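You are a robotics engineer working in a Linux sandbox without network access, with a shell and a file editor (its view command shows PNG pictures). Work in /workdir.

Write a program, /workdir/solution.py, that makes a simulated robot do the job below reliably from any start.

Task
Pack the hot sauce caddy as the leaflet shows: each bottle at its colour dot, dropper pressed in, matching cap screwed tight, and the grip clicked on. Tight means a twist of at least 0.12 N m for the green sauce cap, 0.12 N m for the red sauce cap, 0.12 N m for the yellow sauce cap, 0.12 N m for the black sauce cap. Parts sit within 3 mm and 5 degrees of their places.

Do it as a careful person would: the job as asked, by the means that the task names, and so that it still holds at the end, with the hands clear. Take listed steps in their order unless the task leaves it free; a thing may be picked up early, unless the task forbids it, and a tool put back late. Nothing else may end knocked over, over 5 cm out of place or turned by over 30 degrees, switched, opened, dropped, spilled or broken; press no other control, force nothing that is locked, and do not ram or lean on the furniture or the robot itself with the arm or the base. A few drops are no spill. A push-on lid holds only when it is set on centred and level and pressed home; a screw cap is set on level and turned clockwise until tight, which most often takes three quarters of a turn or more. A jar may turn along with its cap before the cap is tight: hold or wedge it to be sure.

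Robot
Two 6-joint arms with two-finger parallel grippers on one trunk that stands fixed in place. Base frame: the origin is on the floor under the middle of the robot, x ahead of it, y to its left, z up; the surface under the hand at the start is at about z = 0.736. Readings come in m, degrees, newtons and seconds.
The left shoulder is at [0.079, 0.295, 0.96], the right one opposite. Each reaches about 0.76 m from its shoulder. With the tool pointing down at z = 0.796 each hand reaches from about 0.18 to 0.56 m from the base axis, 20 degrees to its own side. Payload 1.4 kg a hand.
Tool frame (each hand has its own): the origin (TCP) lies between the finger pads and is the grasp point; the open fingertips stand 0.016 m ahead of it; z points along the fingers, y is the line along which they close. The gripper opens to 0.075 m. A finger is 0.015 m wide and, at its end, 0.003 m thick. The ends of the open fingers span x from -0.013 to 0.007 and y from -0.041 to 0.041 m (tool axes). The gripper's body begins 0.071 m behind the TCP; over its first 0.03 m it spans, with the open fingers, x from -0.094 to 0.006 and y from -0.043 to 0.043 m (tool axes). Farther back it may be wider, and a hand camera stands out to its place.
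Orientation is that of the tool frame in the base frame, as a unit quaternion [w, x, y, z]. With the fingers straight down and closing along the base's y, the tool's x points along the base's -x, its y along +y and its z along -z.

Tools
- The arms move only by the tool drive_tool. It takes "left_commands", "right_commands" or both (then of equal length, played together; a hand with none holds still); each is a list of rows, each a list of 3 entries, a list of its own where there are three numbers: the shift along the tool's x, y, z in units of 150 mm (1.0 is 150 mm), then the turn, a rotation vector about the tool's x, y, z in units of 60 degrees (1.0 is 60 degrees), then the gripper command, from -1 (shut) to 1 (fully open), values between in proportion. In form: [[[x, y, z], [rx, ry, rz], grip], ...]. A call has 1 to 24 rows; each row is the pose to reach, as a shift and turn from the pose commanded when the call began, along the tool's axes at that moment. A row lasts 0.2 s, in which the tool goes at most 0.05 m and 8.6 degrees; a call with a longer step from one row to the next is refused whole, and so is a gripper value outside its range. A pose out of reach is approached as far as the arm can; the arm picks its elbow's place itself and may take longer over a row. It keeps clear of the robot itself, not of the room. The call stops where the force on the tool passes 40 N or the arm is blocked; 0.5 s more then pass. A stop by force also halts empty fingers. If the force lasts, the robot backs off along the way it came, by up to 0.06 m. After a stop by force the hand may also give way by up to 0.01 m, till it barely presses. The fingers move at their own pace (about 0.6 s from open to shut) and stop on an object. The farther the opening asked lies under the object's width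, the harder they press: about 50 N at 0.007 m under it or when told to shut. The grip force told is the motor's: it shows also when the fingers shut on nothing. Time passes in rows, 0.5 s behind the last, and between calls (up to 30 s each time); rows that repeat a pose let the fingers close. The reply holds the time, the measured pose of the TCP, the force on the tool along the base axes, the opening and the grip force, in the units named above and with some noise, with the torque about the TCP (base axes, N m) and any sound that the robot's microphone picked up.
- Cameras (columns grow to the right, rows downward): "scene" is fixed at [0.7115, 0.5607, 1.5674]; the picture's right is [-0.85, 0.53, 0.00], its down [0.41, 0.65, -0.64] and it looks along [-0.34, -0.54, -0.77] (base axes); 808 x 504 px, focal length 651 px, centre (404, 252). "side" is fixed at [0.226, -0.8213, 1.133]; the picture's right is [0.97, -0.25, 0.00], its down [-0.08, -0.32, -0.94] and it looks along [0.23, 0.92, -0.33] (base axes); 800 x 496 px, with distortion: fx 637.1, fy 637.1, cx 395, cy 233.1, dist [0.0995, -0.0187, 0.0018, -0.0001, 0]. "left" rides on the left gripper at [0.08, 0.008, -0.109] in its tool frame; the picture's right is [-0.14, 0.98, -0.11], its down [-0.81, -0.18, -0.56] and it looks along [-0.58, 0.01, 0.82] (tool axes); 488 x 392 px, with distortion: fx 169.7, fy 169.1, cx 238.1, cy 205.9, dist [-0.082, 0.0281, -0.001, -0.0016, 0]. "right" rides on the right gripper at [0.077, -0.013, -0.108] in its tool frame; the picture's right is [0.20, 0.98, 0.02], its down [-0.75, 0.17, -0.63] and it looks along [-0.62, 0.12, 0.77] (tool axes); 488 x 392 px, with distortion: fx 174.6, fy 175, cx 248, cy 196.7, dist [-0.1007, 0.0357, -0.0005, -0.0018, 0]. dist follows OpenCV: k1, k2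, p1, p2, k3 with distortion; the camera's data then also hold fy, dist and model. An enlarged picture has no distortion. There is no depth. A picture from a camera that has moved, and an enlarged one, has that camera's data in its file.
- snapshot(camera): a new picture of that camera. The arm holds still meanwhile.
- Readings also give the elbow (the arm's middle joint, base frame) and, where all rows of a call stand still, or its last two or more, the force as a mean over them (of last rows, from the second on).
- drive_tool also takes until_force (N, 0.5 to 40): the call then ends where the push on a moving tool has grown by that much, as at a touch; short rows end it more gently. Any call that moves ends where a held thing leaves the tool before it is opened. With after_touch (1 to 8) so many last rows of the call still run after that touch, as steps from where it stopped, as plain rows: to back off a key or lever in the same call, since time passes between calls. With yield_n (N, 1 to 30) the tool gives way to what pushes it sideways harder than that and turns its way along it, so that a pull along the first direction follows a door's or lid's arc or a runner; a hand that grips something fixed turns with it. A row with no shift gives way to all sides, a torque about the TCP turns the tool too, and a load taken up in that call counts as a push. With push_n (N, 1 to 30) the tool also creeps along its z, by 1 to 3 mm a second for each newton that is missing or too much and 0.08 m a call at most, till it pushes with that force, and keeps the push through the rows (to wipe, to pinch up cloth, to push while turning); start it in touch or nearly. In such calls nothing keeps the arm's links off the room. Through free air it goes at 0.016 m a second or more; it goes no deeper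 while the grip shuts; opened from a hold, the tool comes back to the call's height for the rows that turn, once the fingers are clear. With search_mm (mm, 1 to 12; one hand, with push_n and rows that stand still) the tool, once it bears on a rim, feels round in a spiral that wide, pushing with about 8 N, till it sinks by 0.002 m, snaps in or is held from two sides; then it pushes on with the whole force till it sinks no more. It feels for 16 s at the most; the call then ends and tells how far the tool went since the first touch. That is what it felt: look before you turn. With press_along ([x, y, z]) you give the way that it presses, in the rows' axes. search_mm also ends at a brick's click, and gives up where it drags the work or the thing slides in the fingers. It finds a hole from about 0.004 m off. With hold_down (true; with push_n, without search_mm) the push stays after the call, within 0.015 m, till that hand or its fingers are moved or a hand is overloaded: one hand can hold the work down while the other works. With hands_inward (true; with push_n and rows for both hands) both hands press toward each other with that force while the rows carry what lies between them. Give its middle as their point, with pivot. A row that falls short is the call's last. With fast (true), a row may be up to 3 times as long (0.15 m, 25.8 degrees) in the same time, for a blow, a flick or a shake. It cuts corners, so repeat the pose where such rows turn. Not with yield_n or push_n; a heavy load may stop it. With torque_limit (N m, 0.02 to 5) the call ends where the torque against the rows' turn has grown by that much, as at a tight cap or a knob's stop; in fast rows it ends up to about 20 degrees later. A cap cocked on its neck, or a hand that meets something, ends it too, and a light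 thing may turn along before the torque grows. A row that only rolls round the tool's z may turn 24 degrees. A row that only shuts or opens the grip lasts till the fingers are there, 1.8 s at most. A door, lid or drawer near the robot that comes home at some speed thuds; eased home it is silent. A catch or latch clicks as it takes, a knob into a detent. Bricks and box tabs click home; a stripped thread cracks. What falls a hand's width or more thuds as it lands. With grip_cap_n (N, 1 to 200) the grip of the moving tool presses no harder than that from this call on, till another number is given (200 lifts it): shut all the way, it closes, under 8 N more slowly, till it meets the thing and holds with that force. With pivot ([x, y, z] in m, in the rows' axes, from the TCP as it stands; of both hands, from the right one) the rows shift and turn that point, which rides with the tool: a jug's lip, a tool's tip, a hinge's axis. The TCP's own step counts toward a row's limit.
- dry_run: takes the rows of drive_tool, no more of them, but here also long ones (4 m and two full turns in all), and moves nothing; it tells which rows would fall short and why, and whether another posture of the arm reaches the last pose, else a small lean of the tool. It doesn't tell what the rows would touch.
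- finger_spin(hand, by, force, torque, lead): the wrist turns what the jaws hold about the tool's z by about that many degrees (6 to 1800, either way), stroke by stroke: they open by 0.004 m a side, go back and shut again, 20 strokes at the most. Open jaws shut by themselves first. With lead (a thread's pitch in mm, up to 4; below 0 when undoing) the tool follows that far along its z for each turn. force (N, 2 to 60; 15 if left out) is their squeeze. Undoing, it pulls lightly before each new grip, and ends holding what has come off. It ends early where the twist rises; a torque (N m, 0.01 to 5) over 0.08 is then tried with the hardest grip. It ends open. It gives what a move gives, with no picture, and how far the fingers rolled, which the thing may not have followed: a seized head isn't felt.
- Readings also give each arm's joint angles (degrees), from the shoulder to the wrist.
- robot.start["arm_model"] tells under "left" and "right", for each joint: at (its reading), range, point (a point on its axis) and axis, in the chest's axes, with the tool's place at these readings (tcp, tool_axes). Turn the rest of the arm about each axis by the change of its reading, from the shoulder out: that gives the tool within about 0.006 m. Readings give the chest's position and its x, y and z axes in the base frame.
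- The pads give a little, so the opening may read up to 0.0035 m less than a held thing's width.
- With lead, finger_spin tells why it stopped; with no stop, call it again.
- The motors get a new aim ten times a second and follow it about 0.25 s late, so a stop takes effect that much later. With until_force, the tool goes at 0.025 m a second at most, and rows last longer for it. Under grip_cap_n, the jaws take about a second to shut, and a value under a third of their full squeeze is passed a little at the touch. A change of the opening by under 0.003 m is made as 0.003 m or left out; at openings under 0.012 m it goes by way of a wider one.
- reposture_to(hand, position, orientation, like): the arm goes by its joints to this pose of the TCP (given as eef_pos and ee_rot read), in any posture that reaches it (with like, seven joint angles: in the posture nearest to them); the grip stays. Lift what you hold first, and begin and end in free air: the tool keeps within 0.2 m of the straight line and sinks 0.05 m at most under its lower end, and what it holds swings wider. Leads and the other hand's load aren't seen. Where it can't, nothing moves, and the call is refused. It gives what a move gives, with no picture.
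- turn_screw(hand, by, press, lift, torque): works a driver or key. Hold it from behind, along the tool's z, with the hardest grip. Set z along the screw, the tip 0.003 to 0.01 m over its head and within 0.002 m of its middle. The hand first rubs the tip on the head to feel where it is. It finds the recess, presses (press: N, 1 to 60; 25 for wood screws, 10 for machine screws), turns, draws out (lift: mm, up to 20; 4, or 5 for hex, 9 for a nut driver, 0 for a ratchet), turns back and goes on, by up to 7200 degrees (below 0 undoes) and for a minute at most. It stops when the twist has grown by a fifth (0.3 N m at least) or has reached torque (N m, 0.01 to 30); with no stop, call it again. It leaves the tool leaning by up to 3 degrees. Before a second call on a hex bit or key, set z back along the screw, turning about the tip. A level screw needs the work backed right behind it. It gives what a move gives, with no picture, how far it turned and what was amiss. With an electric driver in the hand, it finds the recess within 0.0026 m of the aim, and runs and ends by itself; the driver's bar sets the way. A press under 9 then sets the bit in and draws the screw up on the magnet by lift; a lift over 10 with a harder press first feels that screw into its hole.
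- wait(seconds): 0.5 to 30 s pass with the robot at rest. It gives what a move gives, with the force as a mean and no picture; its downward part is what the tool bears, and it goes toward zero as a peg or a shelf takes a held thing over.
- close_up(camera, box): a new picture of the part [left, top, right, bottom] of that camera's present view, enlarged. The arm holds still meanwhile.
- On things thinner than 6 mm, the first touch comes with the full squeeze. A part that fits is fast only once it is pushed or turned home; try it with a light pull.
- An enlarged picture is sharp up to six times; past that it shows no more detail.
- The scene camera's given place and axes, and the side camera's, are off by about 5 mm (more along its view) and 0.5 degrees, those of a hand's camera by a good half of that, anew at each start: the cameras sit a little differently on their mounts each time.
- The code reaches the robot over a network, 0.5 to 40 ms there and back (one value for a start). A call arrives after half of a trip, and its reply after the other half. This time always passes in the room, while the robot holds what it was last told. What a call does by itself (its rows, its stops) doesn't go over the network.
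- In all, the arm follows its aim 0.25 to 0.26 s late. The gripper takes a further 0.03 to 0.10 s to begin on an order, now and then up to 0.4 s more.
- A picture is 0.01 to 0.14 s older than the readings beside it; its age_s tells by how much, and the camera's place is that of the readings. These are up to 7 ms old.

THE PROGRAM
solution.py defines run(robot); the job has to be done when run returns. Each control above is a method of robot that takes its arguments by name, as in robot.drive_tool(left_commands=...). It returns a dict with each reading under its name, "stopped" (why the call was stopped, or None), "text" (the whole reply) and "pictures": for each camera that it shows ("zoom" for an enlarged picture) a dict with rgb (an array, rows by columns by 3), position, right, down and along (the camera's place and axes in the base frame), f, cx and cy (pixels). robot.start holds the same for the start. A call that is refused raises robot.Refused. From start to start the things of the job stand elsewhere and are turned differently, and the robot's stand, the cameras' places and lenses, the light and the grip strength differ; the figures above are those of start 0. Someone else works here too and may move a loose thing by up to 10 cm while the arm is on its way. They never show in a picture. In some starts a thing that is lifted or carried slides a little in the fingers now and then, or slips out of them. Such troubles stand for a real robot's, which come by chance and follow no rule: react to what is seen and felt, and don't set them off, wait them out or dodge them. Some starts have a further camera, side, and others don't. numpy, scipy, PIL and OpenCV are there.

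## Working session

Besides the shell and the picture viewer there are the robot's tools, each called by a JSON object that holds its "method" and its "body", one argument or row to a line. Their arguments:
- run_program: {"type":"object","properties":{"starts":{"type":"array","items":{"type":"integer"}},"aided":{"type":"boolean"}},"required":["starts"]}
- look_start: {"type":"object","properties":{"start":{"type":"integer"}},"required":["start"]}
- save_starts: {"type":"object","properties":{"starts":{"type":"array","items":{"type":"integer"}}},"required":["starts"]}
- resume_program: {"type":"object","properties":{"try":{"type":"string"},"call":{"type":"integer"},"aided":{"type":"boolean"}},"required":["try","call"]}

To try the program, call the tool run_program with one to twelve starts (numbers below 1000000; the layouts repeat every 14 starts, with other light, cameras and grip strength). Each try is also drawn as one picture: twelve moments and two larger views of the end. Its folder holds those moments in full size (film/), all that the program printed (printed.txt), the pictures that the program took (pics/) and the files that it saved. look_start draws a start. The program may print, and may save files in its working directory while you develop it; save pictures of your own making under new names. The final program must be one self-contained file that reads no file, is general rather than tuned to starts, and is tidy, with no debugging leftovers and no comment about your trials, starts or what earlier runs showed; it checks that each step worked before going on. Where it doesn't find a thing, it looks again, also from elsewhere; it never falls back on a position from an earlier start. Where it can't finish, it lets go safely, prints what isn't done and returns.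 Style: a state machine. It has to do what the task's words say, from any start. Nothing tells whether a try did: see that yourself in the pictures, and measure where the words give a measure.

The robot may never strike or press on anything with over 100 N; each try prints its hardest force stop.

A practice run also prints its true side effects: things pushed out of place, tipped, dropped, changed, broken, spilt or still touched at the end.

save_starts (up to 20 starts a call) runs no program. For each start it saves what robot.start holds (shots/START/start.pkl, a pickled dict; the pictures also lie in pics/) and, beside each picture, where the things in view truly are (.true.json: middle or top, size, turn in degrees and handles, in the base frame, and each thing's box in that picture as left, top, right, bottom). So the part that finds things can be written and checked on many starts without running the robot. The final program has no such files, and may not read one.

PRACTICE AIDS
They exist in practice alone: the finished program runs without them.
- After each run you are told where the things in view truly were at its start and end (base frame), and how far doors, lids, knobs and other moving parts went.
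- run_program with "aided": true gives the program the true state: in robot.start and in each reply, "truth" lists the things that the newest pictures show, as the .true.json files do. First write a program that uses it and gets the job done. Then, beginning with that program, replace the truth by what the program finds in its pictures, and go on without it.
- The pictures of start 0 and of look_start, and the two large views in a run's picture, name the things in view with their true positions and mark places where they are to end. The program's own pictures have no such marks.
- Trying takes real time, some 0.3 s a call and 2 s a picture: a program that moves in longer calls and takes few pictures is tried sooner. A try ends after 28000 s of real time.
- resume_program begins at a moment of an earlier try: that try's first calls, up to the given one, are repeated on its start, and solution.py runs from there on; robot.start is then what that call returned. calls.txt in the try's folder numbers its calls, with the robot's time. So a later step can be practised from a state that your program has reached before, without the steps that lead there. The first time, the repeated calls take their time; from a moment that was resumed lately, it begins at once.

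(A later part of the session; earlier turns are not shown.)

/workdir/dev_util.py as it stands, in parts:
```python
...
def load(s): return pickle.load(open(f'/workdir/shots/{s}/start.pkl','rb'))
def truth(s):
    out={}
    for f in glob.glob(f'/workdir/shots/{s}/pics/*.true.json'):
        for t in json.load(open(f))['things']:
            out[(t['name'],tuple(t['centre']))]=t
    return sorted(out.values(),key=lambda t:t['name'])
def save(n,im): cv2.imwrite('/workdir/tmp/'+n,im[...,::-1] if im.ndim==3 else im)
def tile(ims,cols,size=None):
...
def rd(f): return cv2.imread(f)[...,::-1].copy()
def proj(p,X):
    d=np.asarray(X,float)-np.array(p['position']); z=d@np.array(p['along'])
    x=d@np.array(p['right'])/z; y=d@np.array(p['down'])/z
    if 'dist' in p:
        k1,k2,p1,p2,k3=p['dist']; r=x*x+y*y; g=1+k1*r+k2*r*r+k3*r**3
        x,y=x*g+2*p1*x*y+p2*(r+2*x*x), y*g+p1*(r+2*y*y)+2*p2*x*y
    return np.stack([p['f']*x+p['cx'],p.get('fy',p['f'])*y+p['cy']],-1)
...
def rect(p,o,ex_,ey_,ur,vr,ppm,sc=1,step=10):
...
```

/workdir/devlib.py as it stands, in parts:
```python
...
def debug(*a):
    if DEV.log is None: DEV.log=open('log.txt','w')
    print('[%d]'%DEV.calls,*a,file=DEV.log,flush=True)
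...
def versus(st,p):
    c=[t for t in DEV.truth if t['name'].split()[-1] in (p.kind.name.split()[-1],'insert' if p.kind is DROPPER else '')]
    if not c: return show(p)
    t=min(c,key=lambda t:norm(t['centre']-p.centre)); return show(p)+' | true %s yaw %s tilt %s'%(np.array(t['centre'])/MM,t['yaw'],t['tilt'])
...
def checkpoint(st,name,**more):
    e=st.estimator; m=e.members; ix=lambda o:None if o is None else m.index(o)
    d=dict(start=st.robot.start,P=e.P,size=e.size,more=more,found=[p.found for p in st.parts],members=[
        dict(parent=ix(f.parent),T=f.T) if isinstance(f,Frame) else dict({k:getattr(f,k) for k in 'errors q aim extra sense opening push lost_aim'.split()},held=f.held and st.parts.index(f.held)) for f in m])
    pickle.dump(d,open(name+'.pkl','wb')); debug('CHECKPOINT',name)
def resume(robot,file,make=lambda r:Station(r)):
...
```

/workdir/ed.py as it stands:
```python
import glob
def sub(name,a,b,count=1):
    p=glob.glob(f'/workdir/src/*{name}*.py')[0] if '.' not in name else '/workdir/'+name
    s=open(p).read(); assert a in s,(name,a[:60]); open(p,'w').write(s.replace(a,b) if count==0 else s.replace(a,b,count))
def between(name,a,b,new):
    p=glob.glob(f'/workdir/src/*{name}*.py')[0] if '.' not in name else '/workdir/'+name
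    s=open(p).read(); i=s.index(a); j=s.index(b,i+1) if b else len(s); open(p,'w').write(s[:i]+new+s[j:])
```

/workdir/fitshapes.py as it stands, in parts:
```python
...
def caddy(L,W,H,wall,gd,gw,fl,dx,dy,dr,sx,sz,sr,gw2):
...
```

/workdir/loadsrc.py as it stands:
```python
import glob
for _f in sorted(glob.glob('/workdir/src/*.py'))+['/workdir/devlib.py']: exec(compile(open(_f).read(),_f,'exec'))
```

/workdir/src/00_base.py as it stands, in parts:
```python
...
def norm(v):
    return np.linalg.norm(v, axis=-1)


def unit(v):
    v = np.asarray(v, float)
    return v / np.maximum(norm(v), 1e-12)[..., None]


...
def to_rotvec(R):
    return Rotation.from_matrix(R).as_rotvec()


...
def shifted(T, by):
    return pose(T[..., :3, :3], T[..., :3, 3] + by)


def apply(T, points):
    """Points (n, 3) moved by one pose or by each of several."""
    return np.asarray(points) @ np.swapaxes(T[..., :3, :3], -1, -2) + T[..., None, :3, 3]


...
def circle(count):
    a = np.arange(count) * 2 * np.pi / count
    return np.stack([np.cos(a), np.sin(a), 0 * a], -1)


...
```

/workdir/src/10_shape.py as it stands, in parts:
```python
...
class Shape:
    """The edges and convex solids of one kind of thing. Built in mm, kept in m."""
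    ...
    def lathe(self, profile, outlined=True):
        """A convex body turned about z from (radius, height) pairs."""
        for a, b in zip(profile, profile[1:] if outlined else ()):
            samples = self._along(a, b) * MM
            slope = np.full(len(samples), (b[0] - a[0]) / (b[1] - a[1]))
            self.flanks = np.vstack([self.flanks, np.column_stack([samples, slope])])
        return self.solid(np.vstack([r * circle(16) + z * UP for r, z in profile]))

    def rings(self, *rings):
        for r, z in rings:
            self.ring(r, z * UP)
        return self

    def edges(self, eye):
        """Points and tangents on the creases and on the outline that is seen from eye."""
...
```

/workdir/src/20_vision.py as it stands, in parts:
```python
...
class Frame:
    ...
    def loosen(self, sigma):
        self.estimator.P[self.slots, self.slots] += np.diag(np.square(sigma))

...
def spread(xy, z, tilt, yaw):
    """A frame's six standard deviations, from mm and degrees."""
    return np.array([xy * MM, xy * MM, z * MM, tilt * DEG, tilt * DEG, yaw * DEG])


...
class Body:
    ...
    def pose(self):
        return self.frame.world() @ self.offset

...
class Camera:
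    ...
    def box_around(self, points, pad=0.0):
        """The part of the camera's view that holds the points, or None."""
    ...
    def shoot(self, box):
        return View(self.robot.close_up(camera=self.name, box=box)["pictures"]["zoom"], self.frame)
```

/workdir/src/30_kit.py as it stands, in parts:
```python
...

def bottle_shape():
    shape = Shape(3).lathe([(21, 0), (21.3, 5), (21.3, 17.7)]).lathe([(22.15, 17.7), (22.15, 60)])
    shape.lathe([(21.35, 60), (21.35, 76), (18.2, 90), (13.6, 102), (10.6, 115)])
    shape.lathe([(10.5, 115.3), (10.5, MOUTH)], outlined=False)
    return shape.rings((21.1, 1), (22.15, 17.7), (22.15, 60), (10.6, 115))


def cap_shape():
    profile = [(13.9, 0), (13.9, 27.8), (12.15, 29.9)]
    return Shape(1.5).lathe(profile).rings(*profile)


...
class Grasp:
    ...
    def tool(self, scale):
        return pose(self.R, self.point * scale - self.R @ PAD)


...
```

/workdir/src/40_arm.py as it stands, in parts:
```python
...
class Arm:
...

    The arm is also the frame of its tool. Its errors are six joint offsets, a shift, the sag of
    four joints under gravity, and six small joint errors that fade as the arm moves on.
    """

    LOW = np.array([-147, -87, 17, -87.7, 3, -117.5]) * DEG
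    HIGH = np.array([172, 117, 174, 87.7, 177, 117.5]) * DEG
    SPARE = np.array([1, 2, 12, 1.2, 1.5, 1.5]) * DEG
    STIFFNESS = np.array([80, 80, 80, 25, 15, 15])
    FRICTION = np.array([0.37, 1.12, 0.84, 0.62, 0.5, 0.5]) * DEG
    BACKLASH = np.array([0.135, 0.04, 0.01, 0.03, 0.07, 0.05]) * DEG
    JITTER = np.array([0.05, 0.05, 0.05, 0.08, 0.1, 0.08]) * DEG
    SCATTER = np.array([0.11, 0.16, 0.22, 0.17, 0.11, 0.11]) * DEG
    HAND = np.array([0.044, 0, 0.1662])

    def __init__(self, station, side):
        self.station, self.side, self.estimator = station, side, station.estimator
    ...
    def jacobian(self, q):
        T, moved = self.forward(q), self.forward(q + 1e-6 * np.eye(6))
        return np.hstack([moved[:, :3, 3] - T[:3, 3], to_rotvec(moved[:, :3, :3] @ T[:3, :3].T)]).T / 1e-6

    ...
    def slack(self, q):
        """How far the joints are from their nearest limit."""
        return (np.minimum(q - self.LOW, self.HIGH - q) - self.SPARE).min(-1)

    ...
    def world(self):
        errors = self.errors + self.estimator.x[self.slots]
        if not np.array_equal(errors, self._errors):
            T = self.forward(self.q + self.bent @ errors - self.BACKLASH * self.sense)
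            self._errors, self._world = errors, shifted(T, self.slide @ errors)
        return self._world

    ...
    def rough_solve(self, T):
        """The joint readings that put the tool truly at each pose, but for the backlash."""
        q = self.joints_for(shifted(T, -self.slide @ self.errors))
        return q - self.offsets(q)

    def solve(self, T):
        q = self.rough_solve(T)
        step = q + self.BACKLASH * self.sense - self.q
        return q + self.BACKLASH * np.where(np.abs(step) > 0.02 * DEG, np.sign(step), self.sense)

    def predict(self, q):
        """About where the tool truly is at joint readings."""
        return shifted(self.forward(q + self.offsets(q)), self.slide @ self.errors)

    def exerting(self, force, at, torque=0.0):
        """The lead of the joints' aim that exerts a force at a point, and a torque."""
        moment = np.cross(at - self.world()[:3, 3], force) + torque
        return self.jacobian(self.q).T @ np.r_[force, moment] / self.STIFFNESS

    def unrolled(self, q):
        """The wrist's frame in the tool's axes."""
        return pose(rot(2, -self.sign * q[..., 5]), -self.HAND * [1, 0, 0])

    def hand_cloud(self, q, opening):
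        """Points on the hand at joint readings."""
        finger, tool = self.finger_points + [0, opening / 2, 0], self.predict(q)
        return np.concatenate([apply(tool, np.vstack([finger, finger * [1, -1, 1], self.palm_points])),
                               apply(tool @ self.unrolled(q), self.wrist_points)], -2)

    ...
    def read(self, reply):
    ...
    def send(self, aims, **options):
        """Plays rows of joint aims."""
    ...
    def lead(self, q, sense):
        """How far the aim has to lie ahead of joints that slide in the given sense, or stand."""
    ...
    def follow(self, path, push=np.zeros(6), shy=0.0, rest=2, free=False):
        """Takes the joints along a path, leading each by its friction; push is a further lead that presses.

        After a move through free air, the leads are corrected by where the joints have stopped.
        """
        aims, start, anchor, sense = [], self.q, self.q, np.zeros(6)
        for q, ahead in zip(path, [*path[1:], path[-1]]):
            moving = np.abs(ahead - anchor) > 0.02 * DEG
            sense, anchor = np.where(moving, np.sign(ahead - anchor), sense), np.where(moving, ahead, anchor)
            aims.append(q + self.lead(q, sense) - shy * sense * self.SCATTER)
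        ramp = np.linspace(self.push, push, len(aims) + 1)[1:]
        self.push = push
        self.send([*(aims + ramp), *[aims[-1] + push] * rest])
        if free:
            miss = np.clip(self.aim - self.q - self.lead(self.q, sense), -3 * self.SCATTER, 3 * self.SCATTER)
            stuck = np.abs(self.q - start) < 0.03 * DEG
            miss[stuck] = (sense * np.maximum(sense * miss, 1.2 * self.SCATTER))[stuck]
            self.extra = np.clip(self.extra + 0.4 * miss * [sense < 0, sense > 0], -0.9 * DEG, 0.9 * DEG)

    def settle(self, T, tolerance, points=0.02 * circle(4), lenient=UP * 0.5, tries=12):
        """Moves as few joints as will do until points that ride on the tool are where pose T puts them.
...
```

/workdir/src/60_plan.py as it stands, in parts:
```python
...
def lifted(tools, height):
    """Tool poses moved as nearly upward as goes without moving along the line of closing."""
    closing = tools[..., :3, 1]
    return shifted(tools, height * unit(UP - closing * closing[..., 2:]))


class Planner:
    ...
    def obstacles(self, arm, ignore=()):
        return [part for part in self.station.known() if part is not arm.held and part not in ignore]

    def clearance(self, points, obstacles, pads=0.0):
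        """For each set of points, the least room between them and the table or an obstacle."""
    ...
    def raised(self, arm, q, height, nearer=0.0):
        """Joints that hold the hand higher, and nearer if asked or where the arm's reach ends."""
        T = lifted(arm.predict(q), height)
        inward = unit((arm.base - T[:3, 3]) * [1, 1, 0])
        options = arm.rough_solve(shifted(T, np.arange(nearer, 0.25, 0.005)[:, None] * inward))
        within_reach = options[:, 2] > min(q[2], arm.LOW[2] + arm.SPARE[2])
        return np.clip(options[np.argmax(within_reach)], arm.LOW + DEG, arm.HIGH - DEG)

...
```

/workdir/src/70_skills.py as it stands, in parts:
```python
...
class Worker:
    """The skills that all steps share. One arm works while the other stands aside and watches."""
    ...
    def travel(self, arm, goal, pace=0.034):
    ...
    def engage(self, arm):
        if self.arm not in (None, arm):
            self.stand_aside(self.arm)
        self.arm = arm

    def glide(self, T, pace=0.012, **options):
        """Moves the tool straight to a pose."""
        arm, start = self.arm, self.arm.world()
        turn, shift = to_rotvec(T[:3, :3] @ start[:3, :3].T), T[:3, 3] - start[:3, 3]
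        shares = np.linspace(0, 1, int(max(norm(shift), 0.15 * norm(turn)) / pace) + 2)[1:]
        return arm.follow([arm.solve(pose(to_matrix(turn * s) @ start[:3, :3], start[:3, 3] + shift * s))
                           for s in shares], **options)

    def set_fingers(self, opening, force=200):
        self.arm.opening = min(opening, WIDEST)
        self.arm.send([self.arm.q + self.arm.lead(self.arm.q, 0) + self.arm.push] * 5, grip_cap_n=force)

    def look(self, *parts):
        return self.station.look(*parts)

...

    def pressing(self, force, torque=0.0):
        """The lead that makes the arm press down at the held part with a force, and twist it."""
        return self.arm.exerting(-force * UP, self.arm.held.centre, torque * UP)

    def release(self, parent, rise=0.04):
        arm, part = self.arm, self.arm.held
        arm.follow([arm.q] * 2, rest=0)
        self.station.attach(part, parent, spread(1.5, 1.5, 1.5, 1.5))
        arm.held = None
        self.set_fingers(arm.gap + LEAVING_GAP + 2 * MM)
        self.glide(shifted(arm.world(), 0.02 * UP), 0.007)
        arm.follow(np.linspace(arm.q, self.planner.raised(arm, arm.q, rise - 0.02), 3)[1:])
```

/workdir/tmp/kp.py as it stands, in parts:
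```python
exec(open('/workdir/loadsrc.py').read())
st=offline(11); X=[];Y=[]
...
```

View /workdir/tmp/a.png

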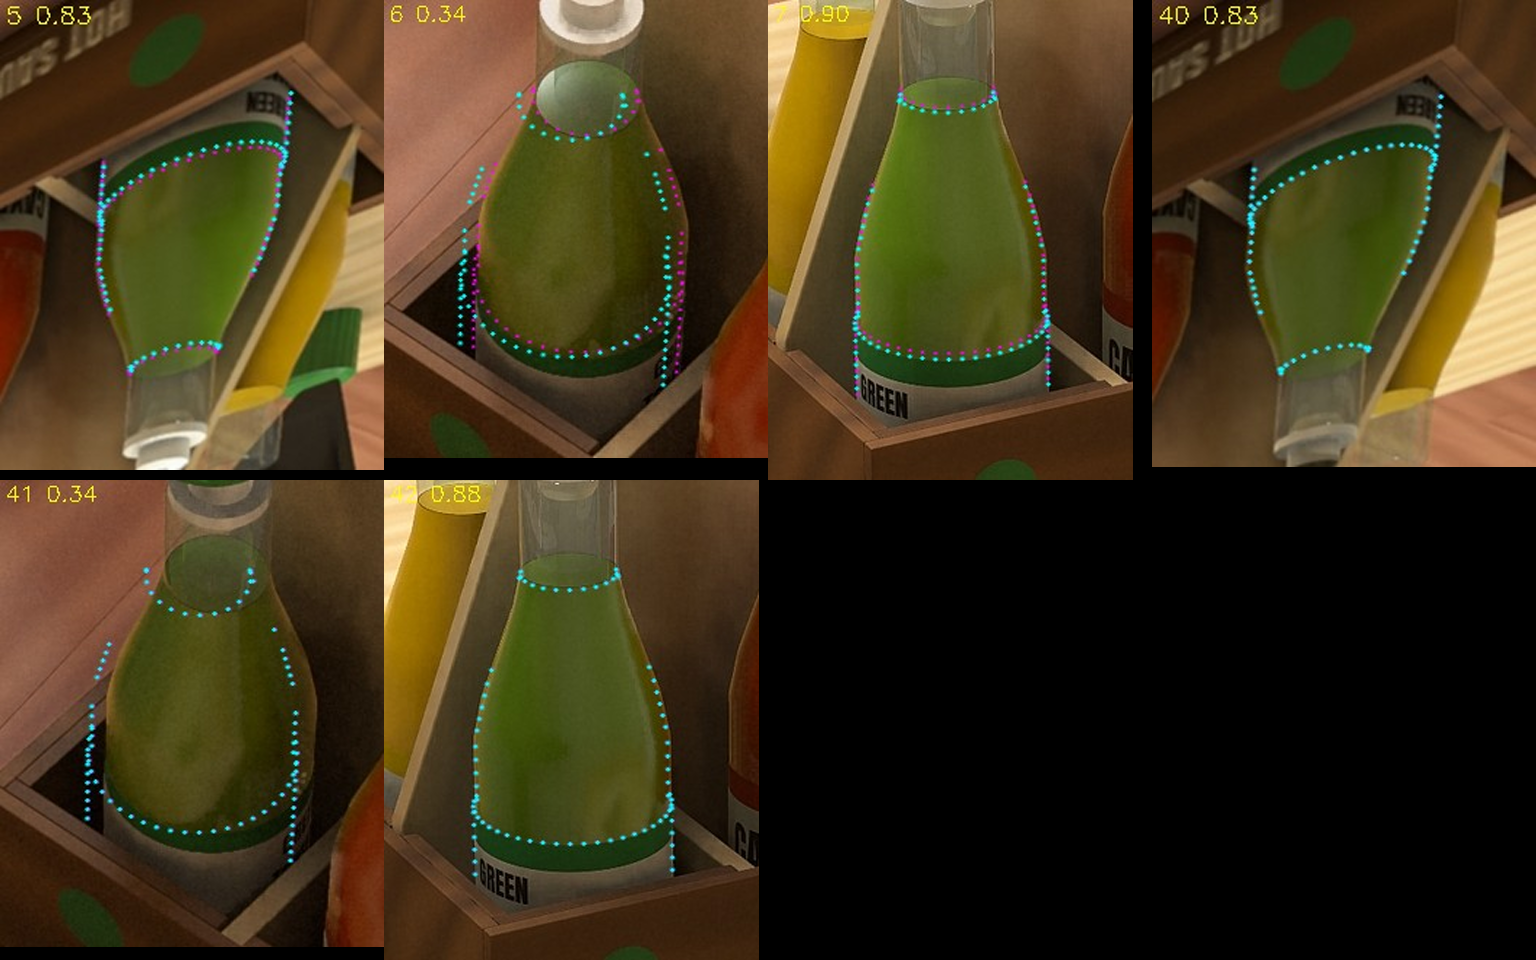

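```bash
cd /workdir && cat > tmp/prof.py <<'E'
exec(open('/workdir/loadsrc.py').read())
import dev_util as U,json
rb=SimpleNamespace(start=U.load(11)); st=resume(rb,'023_start11/droppers')
def pics(run,cam):
    for f in sorted(glob.glob(f'runs/{run}/pics/*zoom.json')):
        p=json.load(open(f)); T=st.cameras[cam].frame.world()
        if norm(p['position']-T[:3,3])<.04:
            p.update(position=T[:3,3],right=T[:3,0],down=T[:3,1],along=T[:3,2],file=f); yield p
def best(run,cam,X,last=True):
    c=[p for p in pics(run,cam) if (lambda u:((u>5)&(u<(795,490))).all())(U.proj(p,X))]
    p=max(c[::-1] if last else c,key=lambda p:round(p['f'],-2)); p['rgb']=U.rd(p['file'][:-4]+'png'); print(p['file'],p['f']); return p
s=st.scale; ims=[]
floor=st.caddy.pose[2,3]+FLOOR*s*MM; print(s,st.level,st.caddy.pose[:3,3]/MM)
for run,o,zr in(('021_start11',np.array([.3604,.0172,floor]),(40,156)),('021_start11',np.array([.4222,.0138,floor]),(40,156))):
    p=best(run,'side',[o+.05*UP,o+.15*UP]); ex=unit(np.cross(o-p['position'],UP))
    im=U.rect(p,o,ex,UP,(-30,30),zr,8,s,10)
    sh=bottle_shape(); T=pose(p=o)*[s,s,s,1]; pts=apply(T,sh.edges(apply(inv(T),[p['position']])[0])[0]); n=np.cross(ex,UP); r=pts-p['position']; X=p['position']+r*((o-p['position'])@n/(r@n))[:,None]-o
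    for u,v in zip(X@ex/s/MM,X[:,2]/s/MM): cv2.circle(im,(int((u+30)*8),int((zr[1]-v)*8)),1,(255,0,255),-1)
    ims.append(im)
U.save('a.png',U.tile(ims,3))
print([(t['name'],t['size']) for t in U.truth(11)][:20:2])
E
python3 tmp/prof.py
```

```text
0.9837286068388593 0.7461201753634553 [389.4  43.4 746.1]
runs/021_start11/pics/489_zoom.json 2968.9
runs/021_start11/pics/489_zoom.json 2968.9
[('black sauce bottle', [0.044, 0.044, 0.137]), ('caddy grip', [0.083, 0.022, 0.024]), ('dropper insert', [0.02, 0.02, 0.017]), ('dropper insert', [0.02, 0.02, 0.017]), ('green sauce cap', [0.028, 0.028, 0.03]), ('red sauce bottle', [0.044, 0.044, 0.137]), ('sauce caddy', [0.131, 0.119, 0.054]), ('yellow sauce bottle', [0.044, 0.044, 0.137])]
```

View /workdir/tmp/a.png

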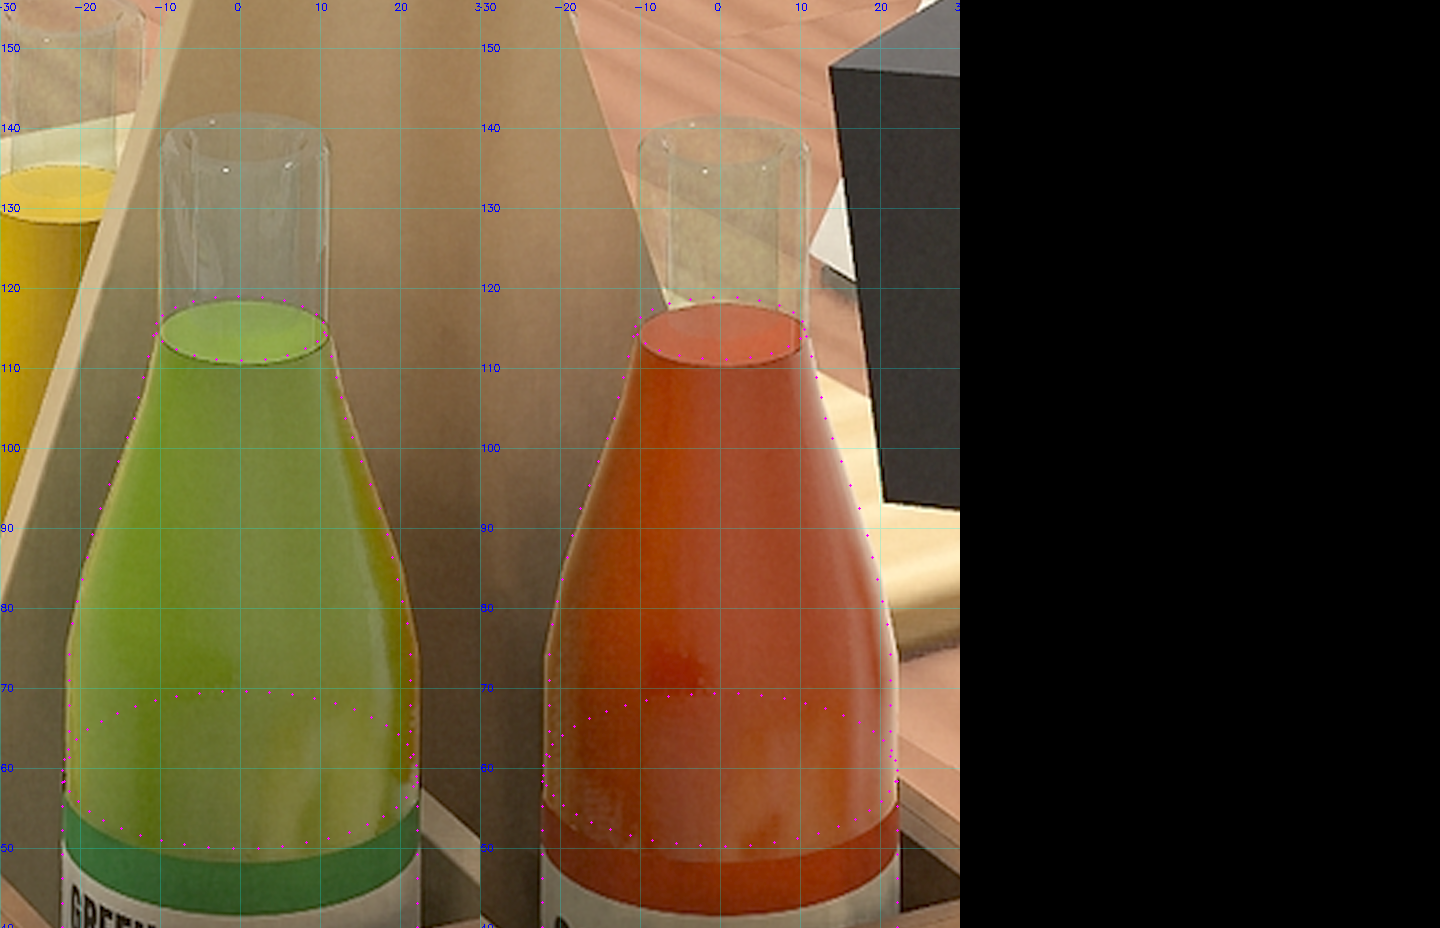

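```bash
cd /workdir && python3 - <<'E'
from ed import *
sub('arm','[80, 80, 80, 25, 15, 15]','[80, 80, 80, 11, 10, 10]')
between('arm','    def exerting(self','    def unrolled','''    def exerting(self, q, force, at):
        """The lead of the joints' aim that exerts a force at a point."""
        return self.jacobian(q).T @ np.r_[force, np.cross(at - self.predict(q)[:3, 3], force)] / self.STIFFNESS

''')
sub('arm','''        ramp = np.linspace(self.push, push, len(aims) + 1)[1:]
        self.push = push
        self.send([*(aims + ramp), *[aims[-1] + push] * rest])''','''        pushes = np.linspace(self.push, push, len(aims) + 1)[1:] if np.ndim(push) == 1 else np.array(push)
        self.push = pushes[-1]
        self.send([*(aims + pushes), *[aims[-1] + self.push] * rest])''')
between('skills','    def pressing(self','    def release','''    def pressing(self, force):
        """The lead that makes the arm press down at the held part with a force."""
        return self.arm.exerting(self.arm.q, -force * UP, self.arm.held.centre)

''')
between('kit','def bottle_shape','def cap_shape','''def bottle_shape():
    shape = Shape(3).lathe([(21, 0), (21.8, 5), (21.8, 17.7)]).lathe([(22.2, 17.7), (22.2, 58.3)])
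    shape.lathe([(21.8, 58.3), (21.8, 73), (19.8, 84), (12.5, 104)]).lathe([(12.5, 104), (10.6, 114.2)])
    shape.lathe([(10.5, 118), (10.5, MOUTH)], outlined=False)
    return shape.rings((21.1, 1), (22.2, 17.7), (22.2, 51.7), (22.2, 58.3), (10.6, 114.2))


''')
E
cp solution.py tmp/sol_cap.py; python3 - <<'E'
from ed import *
between('solution.py',"def run(robot):",None,'''def strokes(w,cap,axis):
    st=w.station; best=(0,); ang=np.arange(360,0,-5)*DEG
    for a in st.arms:
      for g in CAP.grasps[:10]:
        tools=axis@pose(rot(2,ang))@g.tool(st.scale); q=a.rough_solve(tools); ok=a.slack(q)>0
        ok[ok]=w.planner.clearance(a.hand_cloud(q[ok],g.width*st.scale+.006),w.planner.obstacles(a,[cap,*st.droppers]))>1*MM
        run=0
        for i in range(144):
            run=run+1 if ok[i%72] else 0
            if run and run-g.cost*20>best[0]: best=run-g.cost*20,a,g,tools[np.arange(i-run+1,i+1)%72]
    return best[1:]
def run(robot):
  try:
    robot=Spy(robot); st=resume(robot,'023_start11/droppers'); w=Worker(st); DEV.rows=[]; s=st.scale*MM
    cap,b=st.caps['black'],st.bottles['black']; axis=pose(p=cap.pose[:3,3]); st.caps['green'].frame.T[2,3]-=.008
    a,g,tools=strokes(w,cap,axis); debug(a.side,g.slant/DEG,len(tools)*5); tools=tools[1:-1][:25]
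    w.engage(a); a.opening=g.width*st.scale+.008
    w.travel(a,w.planner.raised(a,a.solve(tools[0]),.04)); w.look(cap); w.glide(tools[0],.006,free=True)
    def yaws():
        c=st.cameras['side']; c.shoot(c.box_around([b.centre,cap.centre],.05))
        return [(np.array(t['centre'])/MM,t['yaw'],t['tilt']) for t in DEV.truth if t['name'].startswith('black')]
    for F in(None,3,3,10,10,20):
        a.settle(tools[0],.8*MM,tries=4)
        if F: w.set_fingers(0,200)
        for i in range(1,len(tools),6):
            path=[a.solve(T) for T in tools[i:i+6]]; q0=a.q
            a.follow(path,[a.exerting(q,-(F or 0)*UP,cap.centre) for q in path])
            dq=(a.rough_solve(axis@pose(rot(2,-.01))@inv(axis)@a.world())-a.rough_solve(a.world()))/.01
            tau=a.STIFFNESS*(a.aim-a.q-a.lead(a.q,np.sign(dq)))
            E=a.world()@inv(tools[i:i+6][-1]); 
            debug(F,i,'lag %.1f'%(to_rotvec(E[:3,:3])[2]/DEG),'off',(apply(E,[cap.centre])[0]-cap.centre)/MM,'tau %.2f j6 %.2f read %.2f'%(tau@dq,tau[5]*dq[5],a.torque[2]),a.force,*sum(yaws(),()))
        a.follow([a.q]*2,rest=0); w.set_fingers(g.width*st.scale+.006)
        a.follow([a.solve(T) for T in tools[::-1]],free=True)
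    checkpoint(st,'screw')
  except Exception: debug(traceback.format_exc()); print(traceback.format_exc()[-100:])
''')
E
```

```text
(no output)
```

{"method": "resume_program", "body": {
  "try": "023_start11",
  "call": 770,
  "aided": true
}}

```text
start 11: the program ran to its end; ended at 728 s after 95 calls; force stops 0; side effects: none; picture: runs/024_start11/film.png
truly, at the start (base frame, m): sauce caddy middle [0.452, 0.043, 0.771], turned -5.0 degrees; low divider middle [0.486, -0.156, 0.776], turned 101.0 degrees; tall divider middle [0.534, -0.161, 0.841], turned 109.0 degrees; green sauce bottle middle [0.497, 0.26, 0.822], turned -138.0 degrees; red sauce bottle middle [0.442, 0.228, 0.822], turned 7.0 degrees; yellow sauce bottle middle [0.509, 0.339, 0.822], turned -63.0 degrees; black sauce bottle middle [0.434, 0.295, 0.822], turned -7.0 degrees; caddy grip middle [0.413, -0.134, 0.766], turned -19.0 degrees; dropper insert middle [0.45, -0.249, 0.762], turned 20.0 degrees; green sauce cap middle [0.39, 0.243, 0.769], turned -74.0 degrees; dropper insert middle [0.597, -0.189, 0.762], turned -102.0 degrees; red sauce cap middle [0.391, 0.4, 0.759], turned 129.0 degrees; dropper insert middle [0.32, -0.209, 0.754], turned -29.0 degrees; yellow sauce cap middle [0.312, 0.3, 0.769], turned 114.0 degrees; dropper insert middle [0.513, -0.313, 0.752], turned 151.0 degrees; black sauce cap middle [0.306, 0.201, 0.769], turned -81.0 degrees
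truly, at the end (base frame, m): sauce caddy middle [0.39, 0.043, 0.771], turned 0.0 degrees; low divider middle [0.389, 0.043, 0.773], turned 90.0 degrees; tall divider middle [0.389, 0.043, 0.838], turned 180.0 degrees; green sauce bottle middle [0.36, 0.017, 0.819], turned 106.0 degrees; red sauce bottle middle [0.422, 0.013, 0.819], turned -47.0 degrees; yellow sauce bottle middle [0.359, 0.07, 0.819], turned -151.0 degrees; black sauce bottle middle [0.425, 0.071, 0.819], turned 14.0 degrees; caddy grip middle [0.403, -0.137, 0.766], turned -19.0 degrees; dropper insert middle [0.36, 0.017, 0.89], turned -1.0 degrees; green sauce cap middle [0.359, 0.013, 0.898], turned -167.0 degrees; dropper insert middle [0.422, 0.013, 0.89], turned -75.0 degrees; red sauce cap middle [0.391, 0.4, 0.759], turned 129.0 degrees; dropper insert middle [0.311, -0.211, 0.754], turned -37.0 degrees; yellow sauce cap middle [0.312, 0.3, 0.769], turned 114.0 degrees; dropper insert middle [0.425, 0.071, 0.89], turned 135.0 degrees; black sauce cap middle [0.425, 0.071, 0.891], turned 84.0 degrees
```

```bash
cd /workdir && grep -v "fit \|route" runs/024_start11/log.txt | cut -c1-230; tail -2 runs/024_start11/calls.txt
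```

```text
[0] left 38.0 125
[9]   settle [1.3 1.1 0.2]
[11] None 1 lag 0.1 off [-0.5  0.5 -0.8] tau -0.00 j6 0.02 read 0.04 [-2.3  1.0 -0.1] [420.0  73.0 819.0] 75.0 0 [420.0  73.0 895.0] -88.0 0
[13] None 7 lag 0.3 off [ 0.3  0.4 -0.4] tau 0.28 j6 0.06 read 0.04 [-2.6  0.4 -0.6] [420.0  73.0 819.0] 75.0 0 [420.0  73.0 895.0] -88.0 0
[15] None 13 lag 0.3 off [-0.3  0.4 -1.1] tau 0.83 j6 0.08 read 0.04 [-3.5  0.4  0.0] [420.0  73.0 819.0] 75.0 0 [420.0  73.0 895.0] -88.0 0
[17] None 19 lag -0.2 off [-0.5 -1.2 -0.8] tau 0.03 j6 -0.00 read 0.00 [-3.4  0.7 -0.7] [420.0  73.0 819.0] 75.0 0 [420.0  73.0 895.0] -88.0 0
[24] 3 1 lag 0.3 off [-1.5 -0.2 -1.3] tau 0.05 j6 0.07 read 0.06 [-3.3  1.2  3.0] [418.0  73.0 819.0] 62.0 1 [419.0  73.0 895.0] -119.0 1
[26] 3 7 lag 0.4 off [-1.7 -0.7 -1.0] tau 0.24 j6 0.13 read 0.02 [-3.6  1.1  2.5] [418.0  73.0 819.0] 61.0 0 [418.0  72.0 894.0] -149.0 1
[28] 3 13 lag 0.4 off [-2.2 -0.8 -1.1] tau 0.87 j6 0.17 read 0.08 [-3.2  0.5  2.5] [418.0  73.0 819.0] 60.0 1 [418.0  72.0 894.0] -179.0 1
[30] 3 19 lag 0.2 off [-0.0 -2.8 -0.9] tau 0.62 j6 0.09 read 0.05 [-3.3  1.1  2.3] [423.0  71.0 819.0] 40.0 1 [422.0  71.0 894.0] 162.0 1
[35]   settle [1.1 0.8]
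[38] 3 1 lag 0.3 off [-0.7  3.1 -1.3] tau 0.05 j6 -0.01 read 0.08 [-3.1  1.7  3.4] [423.0  73.0 819.0] 30.0 1 [423.0  72.0 894.0] 132.0 1
[40] 3 7 lag 0.7 off [ 1.0  2.5 -1.2] tau 0.25 j6 0.06 read 0.08 [-3.0  1.0  3.0] [423.0  72.0 819.0] 29.0 1 [423.0  71.0 894.0] 102.0 1
[42] 3 13 lag 0.5 off [ 3.9  2.1 -1.1] tau -0.06 j6 0.03 read 0.08 [-2.7  1.4  2.3] [424.0  72.0 819.0] 22.0 1 [423.0  71.0 894.0] 72.0 1
[44] 3 19 lag 0.2 off [ 3.3  1.2 -1.1] tau -0.65 j6 0.05 read 0.08 [-3.3  1.5  2.3] [424.0  72.0 820.0] 22.0 2 [422.0  70.0 894.0] 52.0 2
[52]   settle [1.6 1.7 1.7 0.9 0.9]
[55] 10 1 lag 0.6 off [ 0.4  2.2 -1.9] tau -0.06 j6 0.06 read 0.06 [-2.6  1.1 10.2] [425.0  72.0 819.0] 20.0 0 [425.0  72.0 893.0] 22.0 0
[57] 10 7 lag 0.8 off [ 2.2  2.4 -1.3] tau -0.50 j6 0.08 read 0.07 [-2.2  1.2 10.3] [425.0  72.0 819.0] 20.0 1 [425.0  71.0 893.0] -8.0 1
[59] 10 13 lag 0.8 off [ 3.2  2.1 -1.6] tau -0.71 j6 0.14 read 0.06 [-2.1  1.3  9.8] [424.0  72.0 819.0] 19.0 1 [423.0  71.0 893.0] -38.0 1
[61] 10 19 lag 0.4 off [ 2.9  1.9 -1.3] tau -0.79 j6 0.09 read 0.04 [-1.9  1.9  9.6] [423.0  72.0 819.0] 19.0 2 [422.0  71.0 893.0] -58.0 2
[68]   settle [1.3 1.3 0.9 0.6]
[71] 10 1 lag 0.5 off [ 0.3  1.4 -2.4] tau -0.11 j6 0.06 read 0.07 [-2.5  1.2 10.0] [425.0  72.0 819.0] 18.0 1 [425.0  71.0 892.0] -87.0 1
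[73] 10 7 lag 0.8 off [ 1.6  2.4 -2.2] tau -0.28 j6 0.09 read 0.09 [-2.1  1.3  9.6] [425.0  71.0 819.0] 18.0 1 [424.0  71.0 892.0] -117.0 1
[75] 10 13 lag 0.9 off [ 2.9  2.4 -2.3] tau -0.58 j6 0.13 read 0.08 [-2.2  0.9  9.6] [424.0  71.0 819.0] 17.0 1 [423.0  71.0 892.0] -147.0 1
[77] 10 19 lag 0.5 off [ 3.6  1.9 -2.1] tau -1.58 j6 0.08 read 0.09 [-1.9  2.1  9.4] [424.0  71.0 819.0] 16.0 1 [422.0  71.0 892.0] -167.0 1
[82]   settle [1.4 0.6]
[85] 20 1 lag 0.4 off [-1.7  3.2 -6.9] tau -0.08 j6 0.02 read 0.06 [-2.4  0.8 19.7] [425.0  71.0 819.0] 16.0 0 [425.0  71.0 891.0] 163.0 0
[87] 20 7 lag 1.1 off [ 1.2  3.6 -4.7] tau -0.58 j6 0.12 read 0.06 [-2.5  1.5 19.9] [425.0  71.0 819.0] 15.0 1 [425.0  70.0 891.0] 134.0 1
[89] 20 13 lag 1.0 off [ 3.6  3.2 -4.3] tau -1.26 j6 0.17 read 0.05 [-1.6  0.9 19.0] [425.0  71.0 819.0] 15.0 0 [425.0  70.0 891.0] 104.0 1
[91] 20 19 lag 0.8 off [ 5.3  1.5 -3.8] tau -1.77 j6 0.16 read 0.07 [-0.5  2.1 18.8] [424.0  70.0 819.0] 14.0 1 [423.0  70.0 891.0] 84.0 1
[95] CHECKPOINT screw
864 727.4 s drive_tool
865 728.2 s drive_tool
```

```bash
cd /workdir && python3 - <<'E'
from ed import *
sub('solution.py',"023_start11/droppers","024_start11/screw")
sub('solution.py',"run=0\n","run=0; top=0\n")
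sub('solution.py',"            if run and run-g.cost*20>best[0]: best=run-g.cost*20,a,g,tools[np.arange(i-run+1,i+1)%72]\n","""            top=max(top,run); val=min(run,22)/(1+6*(g.slant-.24)**2)
            if val>best[0]: best=val,a,g,tools[np.arange(i-run+1,i+1)%72]
        debug(a.side,g.slant/DEG,top*5)
""")
sub('solution.py',"axis=pose(p=cap.pose[:3,3]); st.caps['green'].frame.T[2,3]-=.008","w.arm=st.arms[0]; w.glide(lifted(w.arm.world(),.04)); cap.frame.T[2,3]-=.004; b.frame.T[0,3]+=.004; b.frame.loosen(spread(2,0,0,0)); cap.frame.loosen(spread(.5,1,1,0)); w.look(cap,b); axis=pose(p=cap.pose[:3,3])")
sub('solution.py',"(None,3,3,10,10,20)","(None,10,10,10,10,10,10,10,20,28)")
sub('solution.py',"        a.settle(tools[0],.8*MM,tries=4)\n","        b.frame.loosen(spread(1,0,0,0)); cap.frame.loosen(spread(0,1,0,0)); w.look(cap); d=cap.pose[:3,3]-axis[:3,3]; axis=shifted(axis,d); tools=shifted(tools,d); debug(versus(st,cap)); a.settle(tools[0],.6*MM,tries=4)\n")
E
```

```text
(no output)
```

{"method": "resume_program", "body": {
  "try": "024_start11",
  "call": 865,
  "aided": true
}}

```text
start 11: the program ran to its end; ended at 905 s after 180 calls; force stops 0; side effects: none; picture: runs/025_start11/film.png
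truly, at the start (base frame, m): sauce caddy middle [0.452, 0.043, 0.771], turned -5.0 degrees; low divider middle [0.486, -0.156, 0.776], turned 101.0 degrees; tall divider middle [0.534, -0.161, 0.841], turned 109.0 degrees; green sauce bottle middle [0.497, 0.26, 0.822], turned -138.0 degrees; red sauce bottle middle [0.442, 0.228, 0.822], turned 7.0 degrees; yellow sauce bottle middle [0.509, 0.339, 0.822], turned -63.0 degrees; black sauce bottle middle [0.434, 0.295, 0.822], turned -7.0 degrees; caddy grip middle [0.413, -0.134, 0.766], turned -19.0 degrees; dropper insert middle [0.45, -0.249, 0.762], turned 20.0 degrees; green sauce cap middle [0.39, 0.243, 0.769], turned -74.0 degrees; dropper insert middle [0.597, -0.189, 0.762], turned -102.0 degrees; red sauce cap middle [0.391, 0.4, 0.759], turned 129.0 degrees; dropper insert middle [0.32, -0.209, 0.754], turned -29.0 degrees; yellow sauce cap middle [0.312, 0.3, 0.769], turned 114.0 degrees; dropper insert middle [0.513, -0.313, 0.752], turned 151.0 degrees; black sauce cap middle [0.306, 0.201, 0.769], turned -81.0 degrees
truly, at the end (base frame, m): sauce caddy middle [0.39, 0.043, 0.771], turned -1.0 degrees; low divider middle [0.39, 0.043, 0.773], turned 90.0 degrees; tall divider middle [0.389, 0.043, 0.838], turned 179.0 degrees; green sauce bottle middle [0.36, 0.017, 0.819], turned 105.0 degrees; red sauce bottle middle [0.422, 0.013, 0.819], turned -48.0 degrees; yellow sauce bottle middle [0.36, 0.07, 0.819], turned -151.0 degrees; black sauce bottle middle [0.418, 0.072, 0.819], turned 125.0 degrees; caddy grip middle [0.403, -0.137, 0.766], turned -19.0 degrees; green sauce cap middle [0.359, 0.013, 0.898], turned -168.0 degrees; dropper insert middle [0.422, 0.013, 0.89], turned -76.0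 degrees; red sauce cap middle [0.391, 0.4, 0.759], turned 129.0 degrees; dropper insert middle [0.311, -0.211, 0.754], turned -37.0 degrees; yellow sauce cap middle [0.312, 0.3, 0.769], turned 114.0 degrees; black sauce cap middle [0.418, 0.072, 0.888], turned -136.0 degrees; bottle board middle [0.429, 0.269, 0.749], turned -85.0 degrees; divider board middle [0.448, -0.17, 0.757], turned -80.0 degrees
```

```bash
cd /workdir && grep -v "fit \|route\|settle" runs/025_start11/log.txt | cut -c1-230 | sed 's/\.0\b//g; s/tau [-0-9.]* //' | awk 'NR<=21{printf "%s %d %s; ",$2,$3,$4; next}1'; tail -1 runs/025_start11/calls.txt
```

```text
left -29 50; left -20 50; left -10 65; left 0 100; left 10 80; left 20 65; left 29 120; left 38 120; left 45 105; left 52 105; right -29 20; right -20 15; right -10 15; right 0 5; right 10 0; right 20 80; right 29 35; right 38 35; right 45 15; right 52 15; left 10 80; [17] black cap [426  70.6 891.9] yaw -91.1 tilt 0.4 | true [425  71 891] yaw 84 tilt 0
[23] None 1 lag -0 off [ 1.5 -1.3  0.4] j6 0.00 read 0.03 [-2.2  1.9 -0.7] [425  71 819] 14 0 [425  71 891] 84 0
[25] None 7 lag 0.1 off [-1.9  1.1 -3.9] j6 0.01 read 0.04 [0.3 0.5 1.2] [425  71 819] 14 0 [425  71 891] 84 0
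[27] None 13 lag -0.1 off [ 1.2 -0.6  1.4] j6 -0.03 read 0.03 [ 0.1  0.3 -1.2] [425  71 819] 14 0 [425  71 891] 84 0
[34] black cap [426  70.5 892] yaw -91.1 tilt 0.4 | true [425  71 891] yaw 84 tilt 0
[40] 10 1 lag -0 off [ 0 -0.7 -2.3] j6 0.00 read 0.07 [-2  1.5  9.1] [425  71 819] 13 0 [426  70 890] 54 0
[42] 10 7 lag 0.3 off [-0.2  0.7 -3.6] j6 0.00 read 0.04 [ 0.1  0.2 11.1] [425  71 819] 13 0 [425  71 890] 24 0
[44] 10 13 lag 0.4 off [-0.3  0.3 -2.4] j6 0.04 read 0.04 [0.5 0.1 5.7] [425  71 819] 13 0 [425  71 890] 19 0
[51] black cap [426  70.5 891.4] yaw -91.1 tilt 0.4 | true [425  71 890] yaw 19 tilt 0
[55] 10 1 lag -0.2 off [-0.2 -0.6 -2.2] j6 -0.03 read 0.08 [-2.3  1  9.5] [425  71 819] 12 0 [425  71 890] -11 0
[57] 10 7 lag 0.3 off [-0.1  0.5 -3] j6 0.02 read 0.08 [-1  1.3 10.6] [425  71 819] 11 0 [425  71 889] -41 0
[59] 10 13 lag 0.3 off [ 0  0.5 -2.1] j6 0.01 read 0.09 [-0.2 -0.4  4.5] [425  71 819] 11 0 [425  71 889] -46 0
[66] black cap [425.8  70.3 890.9] yaw -91.2 tilt 0.4 | true [425  71 889] yaw -46 tilt 0
[71] 10 1 lag -0.2 off [ 0 -0.2 -1.3] j6 -0.04 read 0.07 [-1.7  1  9.7] [425  70 819] 9 0 [425  70 889] -76 0
[73] 10 7 lag 0.3 off [-0.9  0.3 -2.5] j6 0.03 read 0.06 [-1.9  1.2 11.3] [425  70 819] 9 0 [425  71 889] -106 0
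[75] 10 13 lag 0.6 off [-1  0.4 -1.4] j6 0.08 read 0.01 [-1.4  0.6  3.3] [425  70 819] 8 0 [424  71 889] -111 0
[82] black cap [425.3  69.9 890.4] yaw -91.2 tilt 0.5 | true [425  70 889] yaw -111 tilt 0
[88] 10 1 lag 0.4 off [-1.7 -0.2 -0.9] j6 0.06 read 0.06 [ 0.4 -0.8  3.6] [424  70 819] 5 1 [423  70 889] -140 1
[90] 10 7 lag 0.4 off [-1.3  0.2 -2] j6 0.03 read 0.04 [-0.3  0  8.8] [424  70 819] 4 0 [424  70 889] -170 0
[92] 10 13 lag 0.4 off [-1.8  1.2 -1.7] j6 0.03 read 0.08 [ 2.2 -1.8  9.4] [424  70 819] 4 1 [423  71 889] -175 1
[99] black cap [424.6  69.2 889.9] yaw -91.2 tilt 0.5 | true [424  69 888] yaw -175 tilt 0
[104] 10 1 lag 0.4 off [-1.5  0.3 -1.1] j6 0.04 read 0.05 [-1.9  0.7  2.3] [422  69 819] -3 0 [422  69 888] 156 0
[106] 10 7 lag 0.4 off [-1.2  0 -1.8] j6 0.03 read 0.07 [-1.1  0.3  9.3] [422  69 819] -4 0 [423  69 888] 126 0
[108] 10 13 lag 0.6 off [-1.5  0.2 -1.8] j6 0.10 read 0.09 [ 2.4 -1.8  9.8] [422  69 819] -4 0 [422  69 888] 121 0
[115] black cap [422.9  68.2 889.4] yaw -91.2 tilt 0.5 | true [422  68 888] yaw 121 tilt 0
[122] 10 1 lag 0.5 off [-3.7  0.2 -2.2] j6 0.07 read 0.09 [-0.4 -0  1.3] [418  68 819] -23 1 [418  69 888] 91 1
[124] 10 7 lag 1.2 off [-4.3  4.3 -2.7] j6 0.14 read 0.17 [-3.3  2  8.9] [417  73 819] -51 1 [418  73 888] 62 1
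[126] 10 13 lag 1.3 off [-5  5 -2.8] j6 0.15 read 0.14 [ 1.9 -1.5  9.2] [416  73 819] -56 0 [417  73 888] 57 0
[133] black cap [418.6  70.7 889.6] yaw -91.2 tilt 0.5 | true [418  71 888] yaw 57 tilt 1
[140] 10 1 lag 0.3 off [ 1.5 -2.1 -1.8] j6 0.05 read 0.03 [-1.7  0.5  0.9] [421  71 819] -85 0 [421  70 888] 27 0
[142] 10 7 lag 0.6 off [ 1 -1.6 -2.7] j6 0.06 read 0.09 [-1.7  1.2  7.9] [421  69 819] -115 0 [421  69 888] -3 0
[144] 10 13 lag 1.1 off [ 1.1 -0.8 -2.4] j6 0.14 read 0.12 [ 2.9 -2.1  8.3] [421  69 819] -119 0 [421  70 888] -7 0
[150] black cap [422.2  69 889.4] yaw -91.2 tilt 0.5 | true [421  69 888] yaw -7 tilt 0
[155] 20 1 lag 0.9 off [-2.1  0.7 -1.7] j6 0.13 read 0.13 [-1.7  0.7 12.2] [419  69 819] -144 0 [419  69 888] -36 0
[157] 20 7 lag 1.3 off [ 0.7  1.3 -2.3] j6 0.15 read 0.16 [-1.5  1.2 19.5] [423  70 819] -173 0 [423  70 888] -66 0
[159] 20 13 lag 0.8 off [-0.6  1.9 -2.1] j6 0.06 read 0.10 [ 1.8 -1 17.7] [422  70 819] -178 0 [421  71 888] -71 0
[166] black cap [422.5  69.6 889.3] yaw -91.2 tilt 0.5 | true [422  70 888] yaw -71 tilt 0
[173] 28 1 lag 1.4 off [-0.4  1.2 -7.5] j6 0.22 read 0.24 [-1  0.8 25.9] [425  71 819] 161 0 [425  71 888] -100 0
[175] 28 7 lag 1.3 off [ -4.6   3 -10] j6 0.15 read 0.16 [-1.6  0.2 28.1] [419  71 819] 131 1 [420  71 888] -130 1
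[177] 28 13 lag 0.8 off [-2.5  2.2 -3.4] j6 0.07 read 0.12 [-1.2  0.9 20.6] [419  72 819] 126 1 [419  71 888] -135 1
[180] CHECKPOINT screw
1045 904.6 s drive_tool
```

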